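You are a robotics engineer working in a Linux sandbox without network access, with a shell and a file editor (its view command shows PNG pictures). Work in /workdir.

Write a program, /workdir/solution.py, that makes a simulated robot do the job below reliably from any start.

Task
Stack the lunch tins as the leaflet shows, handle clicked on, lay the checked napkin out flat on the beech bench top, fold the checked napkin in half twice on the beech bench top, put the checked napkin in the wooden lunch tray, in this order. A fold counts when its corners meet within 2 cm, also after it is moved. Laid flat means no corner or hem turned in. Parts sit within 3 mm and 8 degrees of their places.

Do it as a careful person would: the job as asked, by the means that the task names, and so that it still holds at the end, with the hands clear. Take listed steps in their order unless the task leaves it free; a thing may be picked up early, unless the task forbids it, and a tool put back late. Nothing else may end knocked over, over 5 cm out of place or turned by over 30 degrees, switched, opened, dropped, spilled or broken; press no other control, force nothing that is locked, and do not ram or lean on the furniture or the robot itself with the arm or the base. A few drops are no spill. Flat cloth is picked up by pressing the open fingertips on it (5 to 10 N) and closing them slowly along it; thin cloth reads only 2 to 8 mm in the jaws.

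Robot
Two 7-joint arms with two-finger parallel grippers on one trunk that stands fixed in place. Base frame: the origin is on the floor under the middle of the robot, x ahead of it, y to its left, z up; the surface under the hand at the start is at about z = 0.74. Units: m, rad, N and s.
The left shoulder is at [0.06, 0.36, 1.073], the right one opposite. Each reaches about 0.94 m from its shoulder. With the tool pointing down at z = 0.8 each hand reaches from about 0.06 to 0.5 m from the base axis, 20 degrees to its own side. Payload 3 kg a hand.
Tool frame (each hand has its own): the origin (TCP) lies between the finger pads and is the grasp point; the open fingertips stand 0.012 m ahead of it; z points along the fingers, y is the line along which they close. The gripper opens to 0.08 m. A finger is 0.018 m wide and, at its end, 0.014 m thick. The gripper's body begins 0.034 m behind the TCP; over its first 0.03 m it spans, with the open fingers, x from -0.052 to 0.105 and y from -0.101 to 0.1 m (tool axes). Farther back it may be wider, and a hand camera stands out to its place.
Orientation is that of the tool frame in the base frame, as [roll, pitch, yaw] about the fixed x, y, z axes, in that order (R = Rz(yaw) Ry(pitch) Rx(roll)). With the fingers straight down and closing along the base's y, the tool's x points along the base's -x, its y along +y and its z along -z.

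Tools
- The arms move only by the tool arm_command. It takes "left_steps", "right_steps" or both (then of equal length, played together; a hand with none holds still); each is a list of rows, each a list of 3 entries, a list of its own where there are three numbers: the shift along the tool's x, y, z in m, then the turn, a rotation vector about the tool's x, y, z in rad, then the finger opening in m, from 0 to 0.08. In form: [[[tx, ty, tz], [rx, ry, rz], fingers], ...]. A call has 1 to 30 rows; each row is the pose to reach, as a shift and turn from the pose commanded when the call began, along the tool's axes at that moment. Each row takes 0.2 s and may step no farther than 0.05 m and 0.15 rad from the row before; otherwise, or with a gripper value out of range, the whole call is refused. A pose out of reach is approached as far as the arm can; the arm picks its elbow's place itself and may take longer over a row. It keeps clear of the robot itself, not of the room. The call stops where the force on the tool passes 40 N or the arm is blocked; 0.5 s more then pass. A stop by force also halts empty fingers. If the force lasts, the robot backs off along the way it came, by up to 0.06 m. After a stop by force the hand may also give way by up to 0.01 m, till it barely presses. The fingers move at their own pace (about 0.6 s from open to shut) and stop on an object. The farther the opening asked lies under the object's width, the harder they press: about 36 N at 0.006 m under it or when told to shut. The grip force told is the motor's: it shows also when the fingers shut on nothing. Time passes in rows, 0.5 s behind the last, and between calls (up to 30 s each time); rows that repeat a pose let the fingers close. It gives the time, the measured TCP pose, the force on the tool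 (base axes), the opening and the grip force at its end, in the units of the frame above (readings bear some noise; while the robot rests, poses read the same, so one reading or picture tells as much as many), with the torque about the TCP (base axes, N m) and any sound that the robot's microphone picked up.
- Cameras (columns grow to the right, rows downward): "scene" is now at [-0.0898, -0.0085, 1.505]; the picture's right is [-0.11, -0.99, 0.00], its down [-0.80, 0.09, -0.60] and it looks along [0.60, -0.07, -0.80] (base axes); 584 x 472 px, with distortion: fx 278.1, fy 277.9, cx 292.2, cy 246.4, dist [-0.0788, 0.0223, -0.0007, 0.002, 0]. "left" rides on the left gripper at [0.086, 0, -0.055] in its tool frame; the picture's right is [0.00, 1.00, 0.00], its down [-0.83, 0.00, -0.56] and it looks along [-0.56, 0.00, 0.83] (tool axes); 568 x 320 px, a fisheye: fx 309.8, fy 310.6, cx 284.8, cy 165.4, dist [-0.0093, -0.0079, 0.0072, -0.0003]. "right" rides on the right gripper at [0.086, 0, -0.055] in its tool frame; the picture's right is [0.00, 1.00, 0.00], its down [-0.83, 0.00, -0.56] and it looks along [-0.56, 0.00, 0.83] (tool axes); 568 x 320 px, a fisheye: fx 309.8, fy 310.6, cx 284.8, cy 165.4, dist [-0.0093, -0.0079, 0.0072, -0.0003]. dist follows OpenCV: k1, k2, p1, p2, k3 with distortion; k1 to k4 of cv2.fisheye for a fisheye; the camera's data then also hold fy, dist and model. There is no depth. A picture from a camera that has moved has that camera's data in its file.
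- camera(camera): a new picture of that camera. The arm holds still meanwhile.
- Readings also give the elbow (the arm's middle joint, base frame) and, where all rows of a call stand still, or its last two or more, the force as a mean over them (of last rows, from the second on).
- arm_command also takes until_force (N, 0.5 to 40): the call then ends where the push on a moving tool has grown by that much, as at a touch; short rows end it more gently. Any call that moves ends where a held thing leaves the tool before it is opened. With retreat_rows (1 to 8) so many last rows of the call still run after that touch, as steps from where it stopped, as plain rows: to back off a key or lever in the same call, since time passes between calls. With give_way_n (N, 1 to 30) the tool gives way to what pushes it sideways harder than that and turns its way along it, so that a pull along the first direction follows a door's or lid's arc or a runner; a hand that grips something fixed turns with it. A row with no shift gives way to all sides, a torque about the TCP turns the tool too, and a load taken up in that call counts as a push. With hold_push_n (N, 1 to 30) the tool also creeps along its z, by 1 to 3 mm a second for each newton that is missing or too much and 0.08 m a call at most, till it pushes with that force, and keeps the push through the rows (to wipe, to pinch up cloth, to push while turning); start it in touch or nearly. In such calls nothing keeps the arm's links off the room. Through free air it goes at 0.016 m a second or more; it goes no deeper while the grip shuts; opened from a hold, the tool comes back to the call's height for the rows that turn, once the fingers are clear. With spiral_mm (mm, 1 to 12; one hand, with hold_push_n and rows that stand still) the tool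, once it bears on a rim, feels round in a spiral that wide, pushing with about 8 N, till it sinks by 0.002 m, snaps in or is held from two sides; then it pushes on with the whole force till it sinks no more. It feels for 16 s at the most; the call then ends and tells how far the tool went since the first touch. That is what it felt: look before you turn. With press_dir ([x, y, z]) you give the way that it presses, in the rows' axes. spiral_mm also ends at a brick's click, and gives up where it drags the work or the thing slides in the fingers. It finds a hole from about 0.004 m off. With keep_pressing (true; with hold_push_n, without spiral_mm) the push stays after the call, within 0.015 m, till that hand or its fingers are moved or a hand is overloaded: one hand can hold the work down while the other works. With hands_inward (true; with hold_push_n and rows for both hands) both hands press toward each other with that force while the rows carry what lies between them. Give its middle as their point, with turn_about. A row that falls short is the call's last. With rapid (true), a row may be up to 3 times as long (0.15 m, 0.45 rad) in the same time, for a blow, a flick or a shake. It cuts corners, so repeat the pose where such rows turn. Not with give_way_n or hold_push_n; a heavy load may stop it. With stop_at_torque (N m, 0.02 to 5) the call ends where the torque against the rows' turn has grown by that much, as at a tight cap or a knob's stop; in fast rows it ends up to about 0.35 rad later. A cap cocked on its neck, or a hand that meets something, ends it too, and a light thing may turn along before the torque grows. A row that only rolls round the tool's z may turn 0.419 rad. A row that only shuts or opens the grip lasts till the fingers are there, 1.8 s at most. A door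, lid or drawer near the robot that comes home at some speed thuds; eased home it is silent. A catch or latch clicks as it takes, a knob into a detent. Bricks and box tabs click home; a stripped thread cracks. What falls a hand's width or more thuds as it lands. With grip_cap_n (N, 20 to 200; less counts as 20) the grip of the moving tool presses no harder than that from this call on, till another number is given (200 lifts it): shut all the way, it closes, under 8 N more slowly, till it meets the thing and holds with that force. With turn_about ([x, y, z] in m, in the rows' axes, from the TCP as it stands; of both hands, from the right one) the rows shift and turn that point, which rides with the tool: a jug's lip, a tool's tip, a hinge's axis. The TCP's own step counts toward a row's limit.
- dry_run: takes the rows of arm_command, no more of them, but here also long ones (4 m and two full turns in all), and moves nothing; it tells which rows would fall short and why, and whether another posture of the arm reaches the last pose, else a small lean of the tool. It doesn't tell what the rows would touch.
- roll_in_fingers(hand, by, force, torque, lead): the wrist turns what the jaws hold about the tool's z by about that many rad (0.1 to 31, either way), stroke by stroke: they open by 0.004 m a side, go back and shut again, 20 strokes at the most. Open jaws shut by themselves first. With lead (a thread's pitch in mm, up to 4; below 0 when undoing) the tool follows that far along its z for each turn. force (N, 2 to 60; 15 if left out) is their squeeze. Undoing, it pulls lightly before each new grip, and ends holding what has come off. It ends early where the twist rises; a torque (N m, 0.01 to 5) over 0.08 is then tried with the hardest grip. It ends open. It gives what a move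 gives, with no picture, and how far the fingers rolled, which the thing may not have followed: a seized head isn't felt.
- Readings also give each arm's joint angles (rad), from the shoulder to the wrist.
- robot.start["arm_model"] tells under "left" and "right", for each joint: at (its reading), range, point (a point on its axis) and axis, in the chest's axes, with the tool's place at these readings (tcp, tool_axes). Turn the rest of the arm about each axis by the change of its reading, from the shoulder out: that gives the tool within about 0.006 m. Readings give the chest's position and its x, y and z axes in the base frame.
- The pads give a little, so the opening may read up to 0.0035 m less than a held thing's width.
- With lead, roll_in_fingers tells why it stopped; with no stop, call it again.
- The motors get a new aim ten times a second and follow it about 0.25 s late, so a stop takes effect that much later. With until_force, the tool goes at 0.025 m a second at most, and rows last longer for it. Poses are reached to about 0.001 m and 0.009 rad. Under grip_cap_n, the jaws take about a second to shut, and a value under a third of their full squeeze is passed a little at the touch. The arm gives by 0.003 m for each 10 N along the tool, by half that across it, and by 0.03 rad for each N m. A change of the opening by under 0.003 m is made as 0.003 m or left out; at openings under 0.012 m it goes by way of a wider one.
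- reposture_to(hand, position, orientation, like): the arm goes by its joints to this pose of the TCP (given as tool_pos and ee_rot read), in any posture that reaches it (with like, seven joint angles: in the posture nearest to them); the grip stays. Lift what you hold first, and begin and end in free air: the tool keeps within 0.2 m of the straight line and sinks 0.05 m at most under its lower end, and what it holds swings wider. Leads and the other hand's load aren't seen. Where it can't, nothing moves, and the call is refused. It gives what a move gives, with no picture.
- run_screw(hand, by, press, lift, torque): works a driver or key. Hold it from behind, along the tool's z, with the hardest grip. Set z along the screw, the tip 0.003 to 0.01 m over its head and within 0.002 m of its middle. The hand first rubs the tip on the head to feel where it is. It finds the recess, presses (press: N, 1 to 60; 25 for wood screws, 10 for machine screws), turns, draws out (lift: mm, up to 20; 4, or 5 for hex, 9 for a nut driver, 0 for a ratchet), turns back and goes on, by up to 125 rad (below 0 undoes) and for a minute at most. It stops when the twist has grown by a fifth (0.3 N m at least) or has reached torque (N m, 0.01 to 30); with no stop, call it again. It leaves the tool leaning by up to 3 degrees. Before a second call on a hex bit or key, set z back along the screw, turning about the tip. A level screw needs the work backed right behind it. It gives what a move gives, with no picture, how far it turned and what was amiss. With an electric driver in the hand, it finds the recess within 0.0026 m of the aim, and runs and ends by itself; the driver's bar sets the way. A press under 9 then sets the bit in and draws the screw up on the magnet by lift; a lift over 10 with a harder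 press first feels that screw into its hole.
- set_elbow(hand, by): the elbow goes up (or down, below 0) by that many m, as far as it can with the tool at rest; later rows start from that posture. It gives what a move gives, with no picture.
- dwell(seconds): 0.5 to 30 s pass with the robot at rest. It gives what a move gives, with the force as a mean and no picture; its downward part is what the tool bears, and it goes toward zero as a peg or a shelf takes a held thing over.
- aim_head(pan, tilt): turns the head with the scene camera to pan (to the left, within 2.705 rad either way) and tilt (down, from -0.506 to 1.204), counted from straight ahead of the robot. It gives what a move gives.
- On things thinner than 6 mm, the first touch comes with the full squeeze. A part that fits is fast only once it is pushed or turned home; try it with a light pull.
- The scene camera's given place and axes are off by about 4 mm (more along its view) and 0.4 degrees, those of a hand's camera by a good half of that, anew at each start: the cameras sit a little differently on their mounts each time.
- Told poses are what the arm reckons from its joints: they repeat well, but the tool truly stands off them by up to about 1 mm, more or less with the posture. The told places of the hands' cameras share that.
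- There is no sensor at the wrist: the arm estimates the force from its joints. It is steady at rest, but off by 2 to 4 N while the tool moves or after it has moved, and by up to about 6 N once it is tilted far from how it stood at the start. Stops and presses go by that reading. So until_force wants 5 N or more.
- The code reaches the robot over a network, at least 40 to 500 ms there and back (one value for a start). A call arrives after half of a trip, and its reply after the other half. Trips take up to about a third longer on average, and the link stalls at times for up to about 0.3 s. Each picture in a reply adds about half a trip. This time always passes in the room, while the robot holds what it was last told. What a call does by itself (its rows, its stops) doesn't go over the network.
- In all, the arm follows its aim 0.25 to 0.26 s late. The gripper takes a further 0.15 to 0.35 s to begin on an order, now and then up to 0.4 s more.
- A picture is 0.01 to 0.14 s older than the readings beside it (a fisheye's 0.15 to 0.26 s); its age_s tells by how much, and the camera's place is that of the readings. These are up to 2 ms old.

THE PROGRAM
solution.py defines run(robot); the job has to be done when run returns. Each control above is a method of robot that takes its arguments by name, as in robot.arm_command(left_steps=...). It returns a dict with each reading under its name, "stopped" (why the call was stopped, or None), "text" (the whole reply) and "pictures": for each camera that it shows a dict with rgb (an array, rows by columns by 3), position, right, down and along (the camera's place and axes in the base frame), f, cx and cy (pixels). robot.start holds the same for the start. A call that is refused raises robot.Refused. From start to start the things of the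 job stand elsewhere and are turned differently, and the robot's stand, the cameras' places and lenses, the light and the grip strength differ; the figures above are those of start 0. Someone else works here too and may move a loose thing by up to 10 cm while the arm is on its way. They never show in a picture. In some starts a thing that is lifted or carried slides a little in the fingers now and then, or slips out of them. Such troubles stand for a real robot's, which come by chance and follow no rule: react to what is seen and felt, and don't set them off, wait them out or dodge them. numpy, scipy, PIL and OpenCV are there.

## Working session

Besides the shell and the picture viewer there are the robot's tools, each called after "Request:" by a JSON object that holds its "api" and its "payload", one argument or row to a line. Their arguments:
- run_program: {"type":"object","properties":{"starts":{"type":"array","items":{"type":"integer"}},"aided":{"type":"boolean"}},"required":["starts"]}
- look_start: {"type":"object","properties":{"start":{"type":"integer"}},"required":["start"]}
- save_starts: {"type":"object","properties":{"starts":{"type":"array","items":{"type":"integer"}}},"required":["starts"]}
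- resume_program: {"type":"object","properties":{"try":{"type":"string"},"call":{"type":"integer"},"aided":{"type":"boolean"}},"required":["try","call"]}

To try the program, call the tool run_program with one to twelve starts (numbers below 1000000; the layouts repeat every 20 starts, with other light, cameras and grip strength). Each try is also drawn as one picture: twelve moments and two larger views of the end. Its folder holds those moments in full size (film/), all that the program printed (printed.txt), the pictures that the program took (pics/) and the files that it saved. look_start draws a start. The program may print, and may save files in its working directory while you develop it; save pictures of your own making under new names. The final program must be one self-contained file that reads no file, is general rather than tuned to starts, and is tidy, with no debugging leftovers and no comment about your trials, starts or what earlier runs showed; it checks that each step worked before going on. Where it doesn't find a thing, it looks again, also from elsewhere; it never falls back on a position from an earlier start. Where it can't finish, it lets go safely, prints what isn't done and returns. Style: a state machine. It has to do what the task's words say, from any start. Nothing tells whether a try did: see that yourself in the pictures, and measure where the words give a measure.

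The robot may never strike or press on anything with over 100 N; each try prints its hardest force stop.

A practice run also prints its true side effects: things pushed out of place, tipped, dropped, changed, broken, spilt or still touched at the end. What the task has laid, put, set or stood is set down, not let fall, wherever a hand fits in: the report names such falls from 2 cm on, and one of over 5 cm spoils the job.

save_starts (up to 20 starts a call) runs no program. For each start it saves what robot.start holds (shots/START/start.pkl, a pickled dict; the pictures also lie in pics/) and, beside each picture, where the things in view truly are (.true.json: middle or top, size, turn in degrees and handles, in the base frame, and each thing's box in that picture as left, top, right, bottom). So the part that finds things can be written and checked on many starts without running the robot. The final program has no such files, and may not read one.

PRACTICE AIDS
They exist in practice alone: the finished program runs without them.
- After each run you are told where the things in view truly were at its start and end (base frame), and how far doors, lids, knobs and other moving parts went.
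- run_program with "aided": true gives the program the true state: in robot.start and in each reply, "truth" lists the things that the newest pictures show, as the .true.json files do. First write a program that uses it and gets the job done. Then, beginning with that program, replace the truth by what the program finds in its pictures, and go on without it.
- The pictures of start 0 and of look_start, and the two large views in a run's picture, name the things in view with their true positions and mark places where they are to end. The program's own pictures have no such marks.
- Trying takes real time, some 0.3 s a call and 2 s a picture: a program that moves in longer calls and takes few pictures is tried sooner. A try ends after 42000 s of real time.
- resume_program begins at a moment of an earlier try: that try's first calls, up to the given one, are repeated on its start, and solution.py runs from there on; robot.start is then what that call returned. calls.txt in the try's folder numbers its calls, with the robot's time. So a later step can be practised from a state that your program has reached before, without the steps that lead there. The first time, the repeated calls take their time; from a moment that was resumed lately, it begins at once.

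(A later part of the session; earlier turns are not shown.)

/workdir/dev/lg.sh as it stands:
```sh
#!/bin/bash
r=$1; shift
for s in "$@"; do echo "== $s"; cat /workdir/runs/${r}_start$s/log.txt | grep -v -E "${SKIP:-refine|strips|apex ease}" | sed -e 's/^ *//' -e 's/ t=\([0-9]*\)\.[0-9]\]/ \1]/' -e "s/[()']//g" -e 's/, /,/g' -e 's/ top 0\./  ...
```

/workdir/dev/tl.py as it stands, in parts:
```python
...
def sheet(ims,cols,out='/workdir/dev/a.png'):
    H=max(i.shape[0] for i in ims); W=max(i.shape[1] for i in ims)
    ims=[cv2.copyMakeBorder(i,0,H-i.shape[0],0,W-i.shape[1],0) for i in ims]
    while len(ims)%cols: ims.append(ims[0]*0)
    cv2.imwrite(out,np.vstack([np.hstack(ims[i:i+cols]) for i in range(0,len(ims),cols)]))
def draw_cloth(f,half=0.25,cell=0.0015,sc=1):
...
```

```bash
cd /workdir; SKIP="refine|strips|apex ease|close_look|take_first|hands|^flat" W=125 dev/lg.sh 023 2 11 12 16 17 18
```

```text
== 2
site [0.575,-0.215] stroke 0.04 ridge False ends -1
[8 16] flatten open 0.19 ^818 [[626,-131,0],[565,-241,0],[661,-127,28],[559,30,33]]
[14 t=30] press [r,1.9,15.0,6]
[18 40] take_far_end open 0.30 ^880 [[603,-405,0],[683,-528,57],[592,-322,0],[640,-209,11]]
TROUBLE the napkins far end was not caught []
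[24 53] flatten open 0.20 ^812 [[523,-232,7],[617,-217,10],[583,-280,13],[668,-202,13]]
[30 t=66] press [r,2.7,13.9,8]
[34 77] take_far_end open 0.25 ^875 [[604,-448,6],[584,-205,0],[554,-249,4],[639,-550,17]]
[37 t=85] press [l,1.5,14.1,9]
[44 99] take_apex open 0.52 ^790 [[505,-300,11],[736,-96,12],[419,-170,0],[554,-393,49]]
[47 t=107] press [l,1.9,13.4,8]
[54 123] flatten open 0.59 ^776 [[509,-220,0],[697,-203,0],[381,-70,0],[378,-298,0]]
[60 t=135] press [r,3.0,13.8,8]
[64 145] take_far_end open 0.24 ^882 [[584,-391,33],[549,-313,0],[577,-400,0],[617,-526,79]]
TROUBLE the napkins far end was not caught []
[70 160] flatten open 0.23 ^807 [[530,-152,0],[577,-273,0],[438,-168,2],[564,-209,26]]
[76 t=173] press [r,5.3,14.0,7]
[80 184] take_far_end open 0.37 ^875 [[550,-336,0],[657,-577,105],[623,-473,0],[515,-211,1]]
[83 t=192] press [l,1.5,13.4,8]
[90 206] take_apex open 0.49 ^777 [[427,-210,3],[636,-451,11],[463,-266,1],[727,-46,20]]
[93 t=213] press [l,1.9,13.4,7]
[100 236] flatten open 0.65 ^773 [[377,-83,5],[335,-414,0],[596,-282,3],[723,-164,0]]
[106 t=250] press [l,1.9,13.5,10,r,2.3,13.2,7]
w [0.0023,0.0023]
[113 268] flatten open 0.97 ^751 [[775,-48,10],[435,-76,0],[456,-422,1],[807,-389,0]]
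FLAT
[116 t=278] press [l,2.3,13.6,8,r,1.9,13.2,7]
== 11
site [0.565,-0.165] stroke 0.0 ridge True ends 1
[8 15] flatten open 0.20 ^825 [[524,-99,0],[477,-206,0],[551,-85,45],[416,56,27]]
[14 t=28] press [r,2.3,13.2,8]
[18 38] take_far_end open 0.44 ^871 [[524,-273,15],[631,-494,113],[593,-288,0],[455,-105,14]]
[21 t=46] press [l,9.4,15.6,9]
[25 56] stopped in row 11 right hand: the force on the tool passed its limit at 70 N the readin
TROUBLE stopped in row 11 right hand: the force on the tool passed its limit at 70 N the readings are fro []
[30 66] flatten open 0.40 ^784 [[505,-167,0],[536,-398,0],[498,-145,1],[595,66,3]]
[36 t=79] press [r,2.7,13.8,9]
[41 93] take_far_end open 0.23 ^880 [[583,-422,26],[623,-440,29],[536,-269,0],[479,-280,27]]
TROUBLE the napkins far end was not caught []
[47 109] flatten open 0.20 ^799 [[524,-226,1],[588,-162,1],[600,-225,0],[499,-251,0]]
[53 t=122] press [r,2.0,15.3,9]
[58 137] take_far_end open 0.33 ^863 [[592,-351,0],[649,-481,58],[531,-317,9],[411,-195,3]]
[61 t=147] press [l,2.3,13.2,8]
[68 162] take_apex open 0.53 ^773 [[421,-254,0],[532,-410,0],[373,-135,0],[652,-2,0]]
[71 t=170] press [l,12.5,13.5,9]
[73 171] stopped in row 2 left hand: the held thing left the tool; the commanded pose is now the 
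[78 177] take_apex open 0.50 ^774 [[421,-255,0],[533,-410,0],[387,-130,0],[652,-3,2]]
[81 t=185] press [l,1.6,13.6,6]
[88 200] flatten open 0.92 ^762 [[673,-434,0],[436,-315,0],[388,-28,5],[729,-82,6]]
[94 t=217] press [l,2.0,13.5,7,r,2.0,13.3,7]
w [0.002,0.002]
[101 233] flatten open 0.95 ^759 [[355,-371,0],[381,-59,4],[667,-8,0],[704,-346,11]]
[107 t=248] press [l,2.3,13.5,8,r,2.0,13.3,7]
w [0.0023,0.002]
[114 264] flatten open 0.97 ^759 [[357,-363,0],[392,-52,4],[698,-7,0],[709,-355,2]]
[120 t=280] press [r,2.3,13.2,11]
== 12
site [0.575,-0.165] stroke 0.04 ridge False ends 1
[8 18] flatten open 0.17 ^821 [[624,-98,-1],[570,-190,0],[640,-76,41],[576,37,32]]
[14 t=31] press [r,2.5,14.7,8]
[18 41] take_far_end open 0.37 ^873 [[607,-321,0],[642,-499,114],[548,-383,0],[514,-137,12]]
[21 t=50] press [l,2.1,13.0,7]
[28 64] take_apex open 0.45 ^781 [[465,-170,0],[611,-382,1],[453,-157,0],[753,3,17]]
[31 t=72] press [l,2.1,13.4,8]
[38 88] flatten open 0.92 ^770 [[689,-371,0],[381,-359,0],[372,-18,0],[724,-22,1]]
[44 t=102] press [l,2.1,12.9,8,r,2.1,13.6,10]
w [0.0021,0.0021]
[51 118] flatten open 0.97 ^757 [[703,24,3],[730,-323,0],[412,-349,0],[382,-5,0]]
FLAT
[54 t=130] press [l,2.0,13.1,8,r,2.1,13.5,8]
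[61 146] folded open 0.51 ^757 [[462,13,6],[760,-171,0],[764,-175,0],[458,11,2]]
folded [-0.0055,-0.0055,0.0008,0.0003] 0.9858
FOLD1
[67 t=160] press [l,2.0,15.0,10,r,2.4,15.8,3]
w [0.002,0.0024]
[74 172] folded open 0.50 ^757 [[453,6,11],[753,-162,0],[760,-167,0],[448,0,1]]
folded [-0.0074,-0.004,-0.0069,0.0003] 0.9733
[80 t=185] press [l,2.2,15.1,7,r,2.4,15.3,4]
w [0.0022,0.0024]
[87 197] folded open 0.50 ^758 [[461,0,17],[753,-161,0],[759,-167,0],[461,-4,8]]
folded [-0.0089,-0.0016,-0.0124,-0.0005] 0.9637
[93 t=210] press [l,2.5,15.2,8,r,2.4,15.0,6]
w [0.0024,0.0024]
[100 223] folded open 0.50 ^761 [[461,3,11],[753,-162,0],[760,-168,0],[463,-5,11]]
folded [-0.0091,-0.0008,-0.0108,-0.0019] 0.9637
TROUBLE the napkins end was not caught []
== 16
site [0.575,-0.215] stroke 0.04 ridge False ends 1
[8 17] flatten open 0.18 ^829 [[625,-138,0],[562,-226,0],[643,-166,4],[608,7,0]]
[14 t=29] press [r,1.9,13.1,8]
[19 40] take_far_end open 0.37 ^888 [[611,-398,1],[671,-542,138],[605,-401,0],[433,-175,0]]
[22 t=49] press [l,2.2,13.8,7]
[29 62] take_apex open 0.47 ^777 [[449,-189,0],[631,-470,24],[470,-208,0],[736,-34,26]]
[32 t=70] press [l,2.2,13.6,7]
[39 86] flatten open 0.90 ^780 [[366,-94,0],[417,-418,18],[695,-383,0],[711,-34,2]]
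[45 t=98] press [l,1.6,13.6,8,r,13.0,13.0,8]
w [0.0016,0.013]
[53 113] flatten open 0.96 ^758 [[447,-106,0],[493,-452,0],[802,-375,0],[764,-33,3]]
[59 t=125] press [l,2.2,13.6,6,r,0.0,13.8,8]
w [0.0022,0.0]
[65 133] flatten open 0.95 ^758 [[452,-106,0],[495,-446,0],[799,-377,0],[761,-30,2]]
[67 135] flatten open 0.95 ^758 [[452,-106,0],[495,-446,0],[799,-377,0],[761,-30,2]]
[69 136] flatten open 0.95 ^758 [[452,-106,0],[495,-446,0],[799,-377,0],[761,-30,2]]
[76 t=153] press [r,2.2,13.6,7]
[81 164] take_far_end open 0.37 ^870 [[419,-197,10],[564,-368,0],[649,-534,113],[560,-309,1]]
[84 t=173] press [l,2.2,12.7,8]
[91 186] take_apex open 0.46 ^778 [[746,-36,15],[556,-182,9],[621,-443,3],[454,-189,8]]
[94 t=194] press [l,1.9,13.5,7]
[101 213] flatten open 0.92 ^769 [[699,-50,6],[688,-404,0],[375,-397,9],[360,-80,21]]
[107 t=225] press [l,1.9,13.6,8,r,1.9,13.4,8]
w [0.0019,0.0019]
[114 240] flatten open 0.98 ^756 [[757,-23,3],[804,-366,0],[461,-415,11],[410,-79,11]]
FLAT
[117 t=252] press [l,2.2,13.7,7,r,2.2,13.2,9]
[124 267] folded open 0.51 ^750 [[473,10,5],[762,-180,0],[758,-187,0],[476,6,0]]
folded [0.0097,0.0033,0.0035,0.0023] 1.0403
FOLD1
[130 t=280] press [l,2.4,15.5,8,r,2.4,15.0,2]
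w [0.0022,0.0024]
== 17
site [0.575,-0.165] stroke 0.0 ridge False ends -1
[8 19] flatten open 0.20 ^825 [[627,-94,0],[571,-197,0],[640,-68,54],[518,59,31]]
[14 t=33] press [r,1.9,13.6,9]
[18 44] take_far_end open 0.41 ^860 [[582,-273,0],[646,-494,119],[601,-420,0],[416,-144,21]]
[21 t=54] press [l,2.4,13.7,7]
[28 69] take_apex open 0.46 ^776 [[453,-115,0],[612,-399,8],[461,-131,0],[730,17,23]]
[31 t=78] press [l,1.6,13.9,9]
[38 94] flatten open 0.96 ^752 [[750,-354,0],[404,-351,0],[394,-17,9],[740,-2,9]]
FLAT
[41 t=106] press [l,2.1,13.5,8,r,2.1,13.6,8]
[48 121] folded open 0.51 ^757 [[760,-190,2],[757,-193,1],[456,-9,1],[462,-6,12]]
folded [-0.0009,0.0015,0.0021,0.0007] 1.0154
FOLD1
[54 t=136] press [l,2.5,15.3,2,r,4.0,14.8,4]
[54 136] stopped in row 12 right hand: the force on the tool passed its limit at 48 N the readin
w [0.0025,0.004]
[61 147] folded open 0.51 ^755 [[755,-182,2],[752,-186,1],[457,-7,0],[455,-3,11]]
folded [-0.002,0.0016,0.0014,0.0008] 1.0133
[67 t=162] press [l,2.5,16.1,4,r,5.0,14.9,3]
[67 162] stopped in row 11 right hand: the force on the tool passed its limit at 58 N the readin
w [0.0018,0.0042]
[74 175] folded open 0.51 ^756 [[752,-177,2],[750,-183,1],[446,-4,0],[449,1,12]]
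folded [-0.0025,-0.0002,0.0039,0.0022] 1.0143
[79 186] stopped in row 3 left hand: the arm was blocked arm near the other arm; the commanded 
TROUBLE stopped in row 3 left hand: the arm was blocked arm near the other arm; the commanded pose is no []
[83 199] flatten open 0.51 ^756 [[752,-177,2],[750,-183,1],[446,-4,0],[449,1,12]]
[89 t=214] press [r,2.1,13.9,8]
[93 226] take_far_end open 0.27 ^869 [[662,-388,0],[627,-408,0],[516,-234,0],[511,-217,12]]
[96 t=236] press [l,3.2,13.9,7]
[103 251] take_apex open 0.35 ^773 [[524,-267,0],[497,-291,0],[716,-42,0],[736,-25,11]]
TROUBLE no second corner was caught []
== 18
site [0.565,-0.265] stroke 0.04 ridge False ends -1
[8 15] flatten open 0.20 ^825 [[524,-199,0],[477,-306,0],[551,-185,45],[416,-44,27]]
[14 t=28] press [r,2.0,13.2,16]
[18 38] take_far_end open 0.39 ^870 [[636,-433,0],[631,-591,113],[605,-410,0],[432,-213,14]]
[21 t=46] press [l,2.7,13.6,7]
[28 61] take_apex open 0.52 ^770 [[477,-204,0],[644,-429,0],[440,-181,4],[724,0,0]]
[31 t=69] press [l,2.0,13.6,8]
[38 85] flatten open 0.98 ^757 [[765,-421,0],[418,-457,0],[366,-133,7],[713,-75,3]]
FLAT
[41 t=95] press [l,2.0,13.7,8,r,2.0,13.6,8]
[48 113] folded open 0.50 ^755 [[673,-212,2],[670,-219,2],[371,-29,0],[375,-28,5]]
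folded [-0.0054,0.0008,-0.0017,0.0003] 1.0014
FOLD1
TROUBLE the right hand fell short [right hand out of reach,approached as far as the arm can: row 19 row 19: joint 2,4 at its 
[53 134] flatten open 0.50 ^755 [[673,-212,2],[670,-219,2],[371,-29,0],[375,-28,5]]
[59 t=147] press [r,2.4,13.9,8]
[63 158] take_far_end open 0.29 ^870 [[684,-564,22],[679,-525,9],[582,-274,1],[441,-353,19]]
TROUBLE the napkins far end was not caught []
[69 174] flatten open 0.27 ^792 [[619,-176,0],[619,-183,10],[559,-376,0],[489,-403,0]]
[75 t=188] press [r,2.7,14.8,7]
[80 200] take_far_end open 0.35 ^870 [[637,-575,129],[634,-581,125],[497,-315,3],[587,-379,0]]
TROUBLE the napkins far end was not caught []
[86 215] flatten open 0.19 ^801 [[566,-268,46],[562,-268,45],[552,-377,11],[636,-299,-1]]
[92 t=230] press [r,2.6,15.4,8]
[97 244] take_far_end open 0.21 ^869 [[597,-597,42],[577,-331,18],[544,-419,37],[565,-533,0]]
TROUBLE the napkins far end was not caught []
```

```bash
cd /workdir/dev && cat > t_show2.py <<'E'
from tl import *
ims=[draw_cloth(f,half=float(sys.argv[2]),cell=float(sys.argv[2])/166) for f in sys.argv[3:]]
sheet(ims,int(sys.argv[1]))
E
R=../runs/023_start; python t_show2.py 4 0.15 ${R}3/093*.pkl ${R}7/103*.pkl ${R}1/094*.pkl ${R}5/066*.pkl; cp a.png b.png;  python t_show2.py 4 0.22 ${R}3/082*.pkl ${R}5/048*.pkl ${R}8/048*.pkl ${R}12/074*.pkl ${R}3/072*.pkl ${R}5/038*.pkl ${R}8/038*.pkl ${R}16/053*.pkl; python - <<'E'
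import cv2,numpy as np
a=cv2.imread('a.png');b=cv2.imread('b.png');w=min(a.shape[1],b.shape[1]);cv2.imwrite('a.png',np.vstack([b[:,:w],a[:,:w]]))
E
```

```text
(no output)
```

View /workdir/dev/a.png

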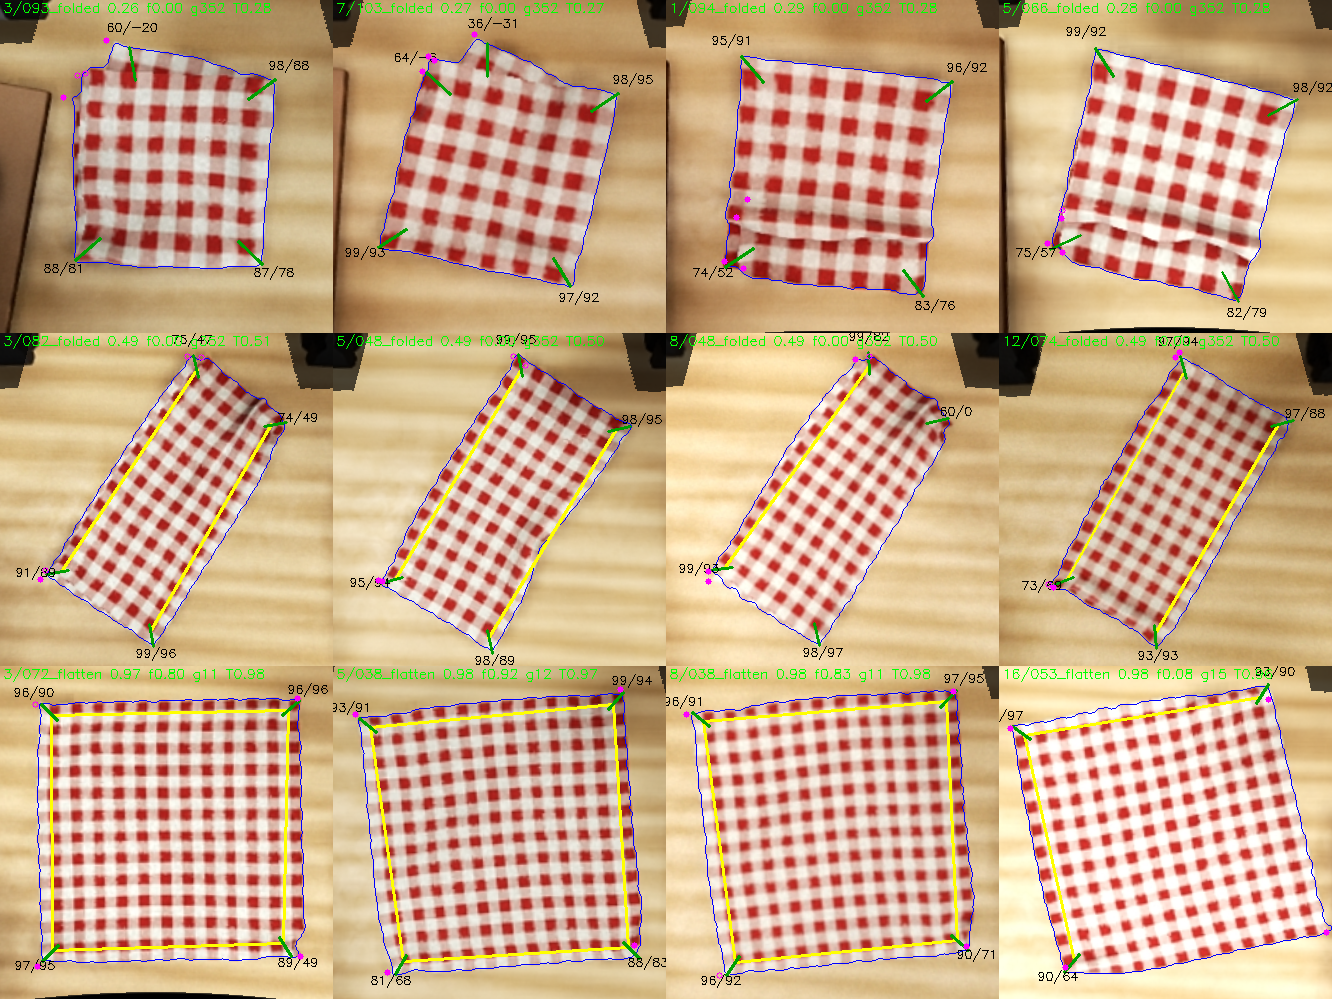

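```bash
cd /workdir; ls; ls dev; wc -l dev/p*.py; cat dev/p1_core.py
```

```text
__pycache__
dev
pics
runs
shots
solution.py
start0
a.png
b.png
build.sh
dbg.py
exp1.py
last.sh
layouts.py
lg.sh
lib0.py
m.py
mont.png
mont.py
old_p6_v1.py
p1_core.py
p2_arms.py
p3_room.py
p4_clothsee.py
p6_napkin.py
t_heap.py
t_hem.py
t_plan.py
t_seg.py
t_show.py
t_show2.py
t_z.py
tl.py
vis.py
x_cloth2.py
x_cloth3.py
x_f1.py
x_f2.py
x_f3.py
x_f4.py
x_f5.py
x_f6.py
x_k1.py
x_lib.py
x_nap.py
x_r1.py
x_survey.py
  235 dev/p1_core.py
   95 dev/p2_arms.py
   67 dev/p3_room.py
  170 dev/p4_clothsee.py
  438 dev/p6_napkin.py
 1005 total
"""Stack the lunch tins, then flatten the napkin, fold it twice and put it in the tray."""
from dataclasses import dataclass, replace
from itertools import combinations, product

import cv2
import numpy as np
from scipy import ndimage, optimize
from scipy.spatial.transform import Rotation

HANDS = ("left", "right")
SIDE = {"left": 1.0, "right": -1.0}
SHOULDER = {hand: np.array([0.06, 0.36 * SIDE[hand], 1.073]) for hand in HANDS}
BENCH_Z = 0.74
FINGERTIP = 0.0125
OPEN = 0.08
CAMERA_AT = np.array([0.086, 0.0, -0.055])
CAMERA_ALONG = np.array([-0.56, 0.0, 0.83]) / np.hypot(0.56, 0.83)
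UP = np.array([0.0, 0.0, 1.0])


class Trouble(Exception):
    """A step did not work."""


# ---------------------------------------------------------------- geometry

def vec(*parts):
    return np.hstack(parts).astype(float)


def unit(v):
    return np.asarray(v, float) / (np.linalg.norm(v) + 1e-12)


def dist(a, b):
    return float(np.linalg.norm(np.subtract(a, b)))


def heading(angle):
    return np.array([np.cos(angle), np.sin(angle)])


def bearing(v):
    return float(np.arctan2(v[1], v[0]))


def across(v):
    return np.array([-v[1], v[0]])


def nearest_angle(angle, wish, period=np.pi):
    """The angle plus whole periods that lies nearest to the wished one."""
    return wish + (angle - wish + period / 2) % period - period / 2


def turn(rotvec):
    return cv2.Rodrigues(np.asarray(rotvec, float))[0]


def best(options, margin, enough=0.02):
    """The first option that has enough margin, else the one with most, and its margin."""
    rated = []
    for option in options:
        rated.append((option, margin(option)))
        if rated[-1][1] >= enough:
            break
    if not rated:
        raise Trouble("there is no way to do it")
    return max(rated, key=lambda entry: entry[1])


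@dataclass(frozen=True)
class Pose:
    """A tool pose: fingers down with the camera facing yaw, then leaned by a level rotation vector."""
    point: np.ndarray
    yaw: float
    opening: float = OPEN
    lean: tuple = (0.0, 0.0)

    @property
    def axes(self):
        return turn(vec(self.lean, 0)) @ turn(UP * self.yaw) @ np.diag([-1.0, 1.0, -1.0])

    @property
    def flange(self):
        return self.point - 0.21 * self.axes[:, 2]

    def but(self, **changes):
        return replace(self, **changes)

    def shifted(self, x=0.0, y=0.0, z=0.0):
        return self.but(point=self.point + (x, y, z))

    def at_height(self, z):
        return self.but(point=vec(self.point[:2], z))

    def pitched(self, angle):
        """Leaned about the line of the jaws; above 0 the fingertips swing the way the camera faces."""
        return self.but(lean=self.lean - angle * across(heading(self.yaw)))

    def toward(self, goal, share):
        return Pose(self.point + (goal.point - self.point) * share, self.yaw + (goal.yaw - self.yaw) * share,
                    goal.opening, self.lean + np.subtract(goal.lean, self.lean) * share)

    def reach(self, hand):
        """How far the arm, with its elbow up, stays from being too folded or too stretched."""
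        fingers, flange = self.axes[:, 2], self.flange - SHOULDER[hand]
        along = flange @ fingers
        span = np.hypot(along, np.linalg.norm(flange - along * fingers) - 0.088)
        return min(span - 0.275, 0.71 - span)

    def within_reach(self, hand, most=0.7):
        """Leaned toward or away from the shoulder no more than the arm needs."""
        hinge = across(unit((self.point - SHOULDER[hand])[:2]))
        angles = sorted(np.arange(-most, most + 0.01, 0.05), key=abs)
        leaned = (self.but(lean=self.lean + hinge * angle) for angle in [0.0] + angles)
        return best(leaned, lambda pose: pose.reach(hand), 0.01)[0]


def pair(middle, angle, span, z, opening=0.0, pitch=0.0, twist=0.0):
    """Poses of both hands on a line that runs from right to left at an angle, cameras outward; twist turns the right."""
    left, right = (Pose(vec(middle + SIDE[hand] * heading(angle) * span / 2, z), angle - np.pi * (hand == "left"),
                        opening).pitched(pitch) for hand in HANDS)
    return {"left": left, "right": right.but(yaw=angle + twist)}


def arm_gap(poses):
    """How far, seen from above, each wrist stays from the other forearm."""
    gaps = []
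    for hand, other in (HANDS, HANDS[::-1]):
        arm, wrist = ((poses[h].flange - SHOULDER[other])[:2] for h in (other, hand))
        gaps.append(dist(wrist, unit(arm) * np.clip(wrist @ unit(arm), 0, np.linalg.norm(arm) - 0.088)))
    return min(gaps) - 0.165


def viewpoint(target, distance, yaw, slant=0.0, opening=OPEN):
    """The pose from which the hand's camera looks at a point, slanted forward from straight down."""
    pose = Pose(np.zeros(3), yaw, opening).pitched(slant - np.arctan2(-CAMERA_ALONG[0], CAMERA_ALONG[2]))
    return pose.but(point=target - pose.axes @ (CAMERA_AT + CAMERA_ALONG * distance))


def easy_yaw(hand, yaw):
    """Of two opposite ways to hold the hand, the one that suits its wrist."""
    return nearest_angle(yaw, -SIDE[hand] * 0.8)


# ---------------------------------------------------------------- pictures

class View:
    """One picture with its camera model."""

    def __init__(self, picture):
        self.rgb = np.asarray(picture["rgb"])
        self.place = np.array(picture["position"], float)
        u, _, vt = np.linalg.svd(np.array([picture[k] for k in ("right", "down", "along")], float))
        self.axes = u @ vt
        self.focal = np.array([picture["f"], picture.get("fy", picture["f"])])
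        self.centre = np.array([picture["cx"], picture["cy"]])
        self.lens = np.array(picture["dist"], float)
        self.fisheye = picture["model"] == "fisheye"
        self.clear = np.ones(self.rgb.shape[:2], np.float32)

    def hide_fingers(self, point, axes, opening):
        for side in (-1, 1):
            outline = [[x, side * (opening / 2 + y), z] for x in (-0.013, 0.013)
                       for y, z in ((-0.002, 0.014), (0.017, 0.014), (0.05, -0.03), (0.0, -0.03))]
            pixels = self.project(point + np.array(outline) @ axes.T)
            cv2.fillConvexPoly(self.clear, cv2.convexHull(np.int32(pixels)), 0)

    def project(self, points):
        """Pixels of points in the base frame."""
        q = (np.asarray(points, float) - self.place) @ self.axes.T
        k = self.lens
        if self.fisheye:
            r = np.hypot(q[..., 0], q[..., 1]) + 1e-12
            t = np.arctan2(r, q[..., 2])
            xy = q[..., :2] * (t * np.polyval([*k[::-1], 1], t * t) / r)[..., None]
        else:
            x, y = np.moveaxis(np.clip(q[..., :2] / np.maximum(q[..., 2:], 1e-3), -2, 2), -1, 0)
            r2 = x * x + y * y
            g = np.polyval([k[4], k[1], k[0], 1], r2)
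            xy = np.stack([x * g + 2 * k[2] * x * y + k[3] * (r2 + 2 * x * x),
                           y * g + k[2] * (r2 + 2 * y * y) + 2 * k[3] * x * y], -1)
        return xy * self.focal + self.centre

    def sample(self, points, image=None):
        """The picture's values at a two-dimensional array of points."""
        uv = self.project(points).astype(np.float32)
        return cv2.remap(self.rgb if image is None else image, uv[..., 0], uv[..., 1], cv2.INTER_LINEAR)


class Plan:
    """A picture redrawn as a map of one level plane; rows run along x, columns along y."""

    def __init__(self, view, middle, half, z, cell):
        steps = np.arange(-round(half / cell), round(half / cell) + 1) * cell
        self.origin, self.cell, self.z = np.asarray(middle[:2]) + steps[0], cell, z
        self.xy = np.stack(np.meshgrid(middle[0] + steps, middle[1] + steps, indexing="ij"), -1)
        points = np.dstack([self.xy, np.full(self.xy.shape[:2], z)])
        self.rgb = view.sample(points).astype(np.float32)
        self.seen = view.sample(points, view.clear) > 0.99

    def place(self, index):
        return self.origin + np.asarray(index, float) * self.cell

    def at(self, image, xy):
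        """Values of a map-sized image at places."""
        index = np.moveaxis((np.asarray(xy) - self.origin) / self.cell, -1, 0)
        return ndimage.map_coordinates(image.astype(np.float32), index, order=1)

    def grown(self, mask, by):
        """The mask grown by a distance, or shrunk where that is below 0."""
        if by < 0:
            return ~self.grown(~mask, -by)
        return cv2.distanceTransform((~mask).astype(np.uint8), cv2.DIST_L2, 5) * self.cell <= by

    def closed(self, mask, by):
        return self.grown(self.grown(mask, by), -by)

    def opened(self, mask, by):
        return self.grown(self.grown(mask, -by), by)


def chroma(rgb):
    """How much redder than green and how much greener than blue the colours are, as logarithms."""
    r, g, b = np.moveaxis(np.log(rgb + 6.0), -1, 0)
    return r - g, g - b


def largest_patch(mask, weight=None):
    labels, count = ndimage.label(mask)
    if not count:
        return mask
    sizes = ndimage.sum(mask if weight is None else weight, labels, range(1, count + 1))
    return labels == 1 + int(np.argmax(sizes))
```

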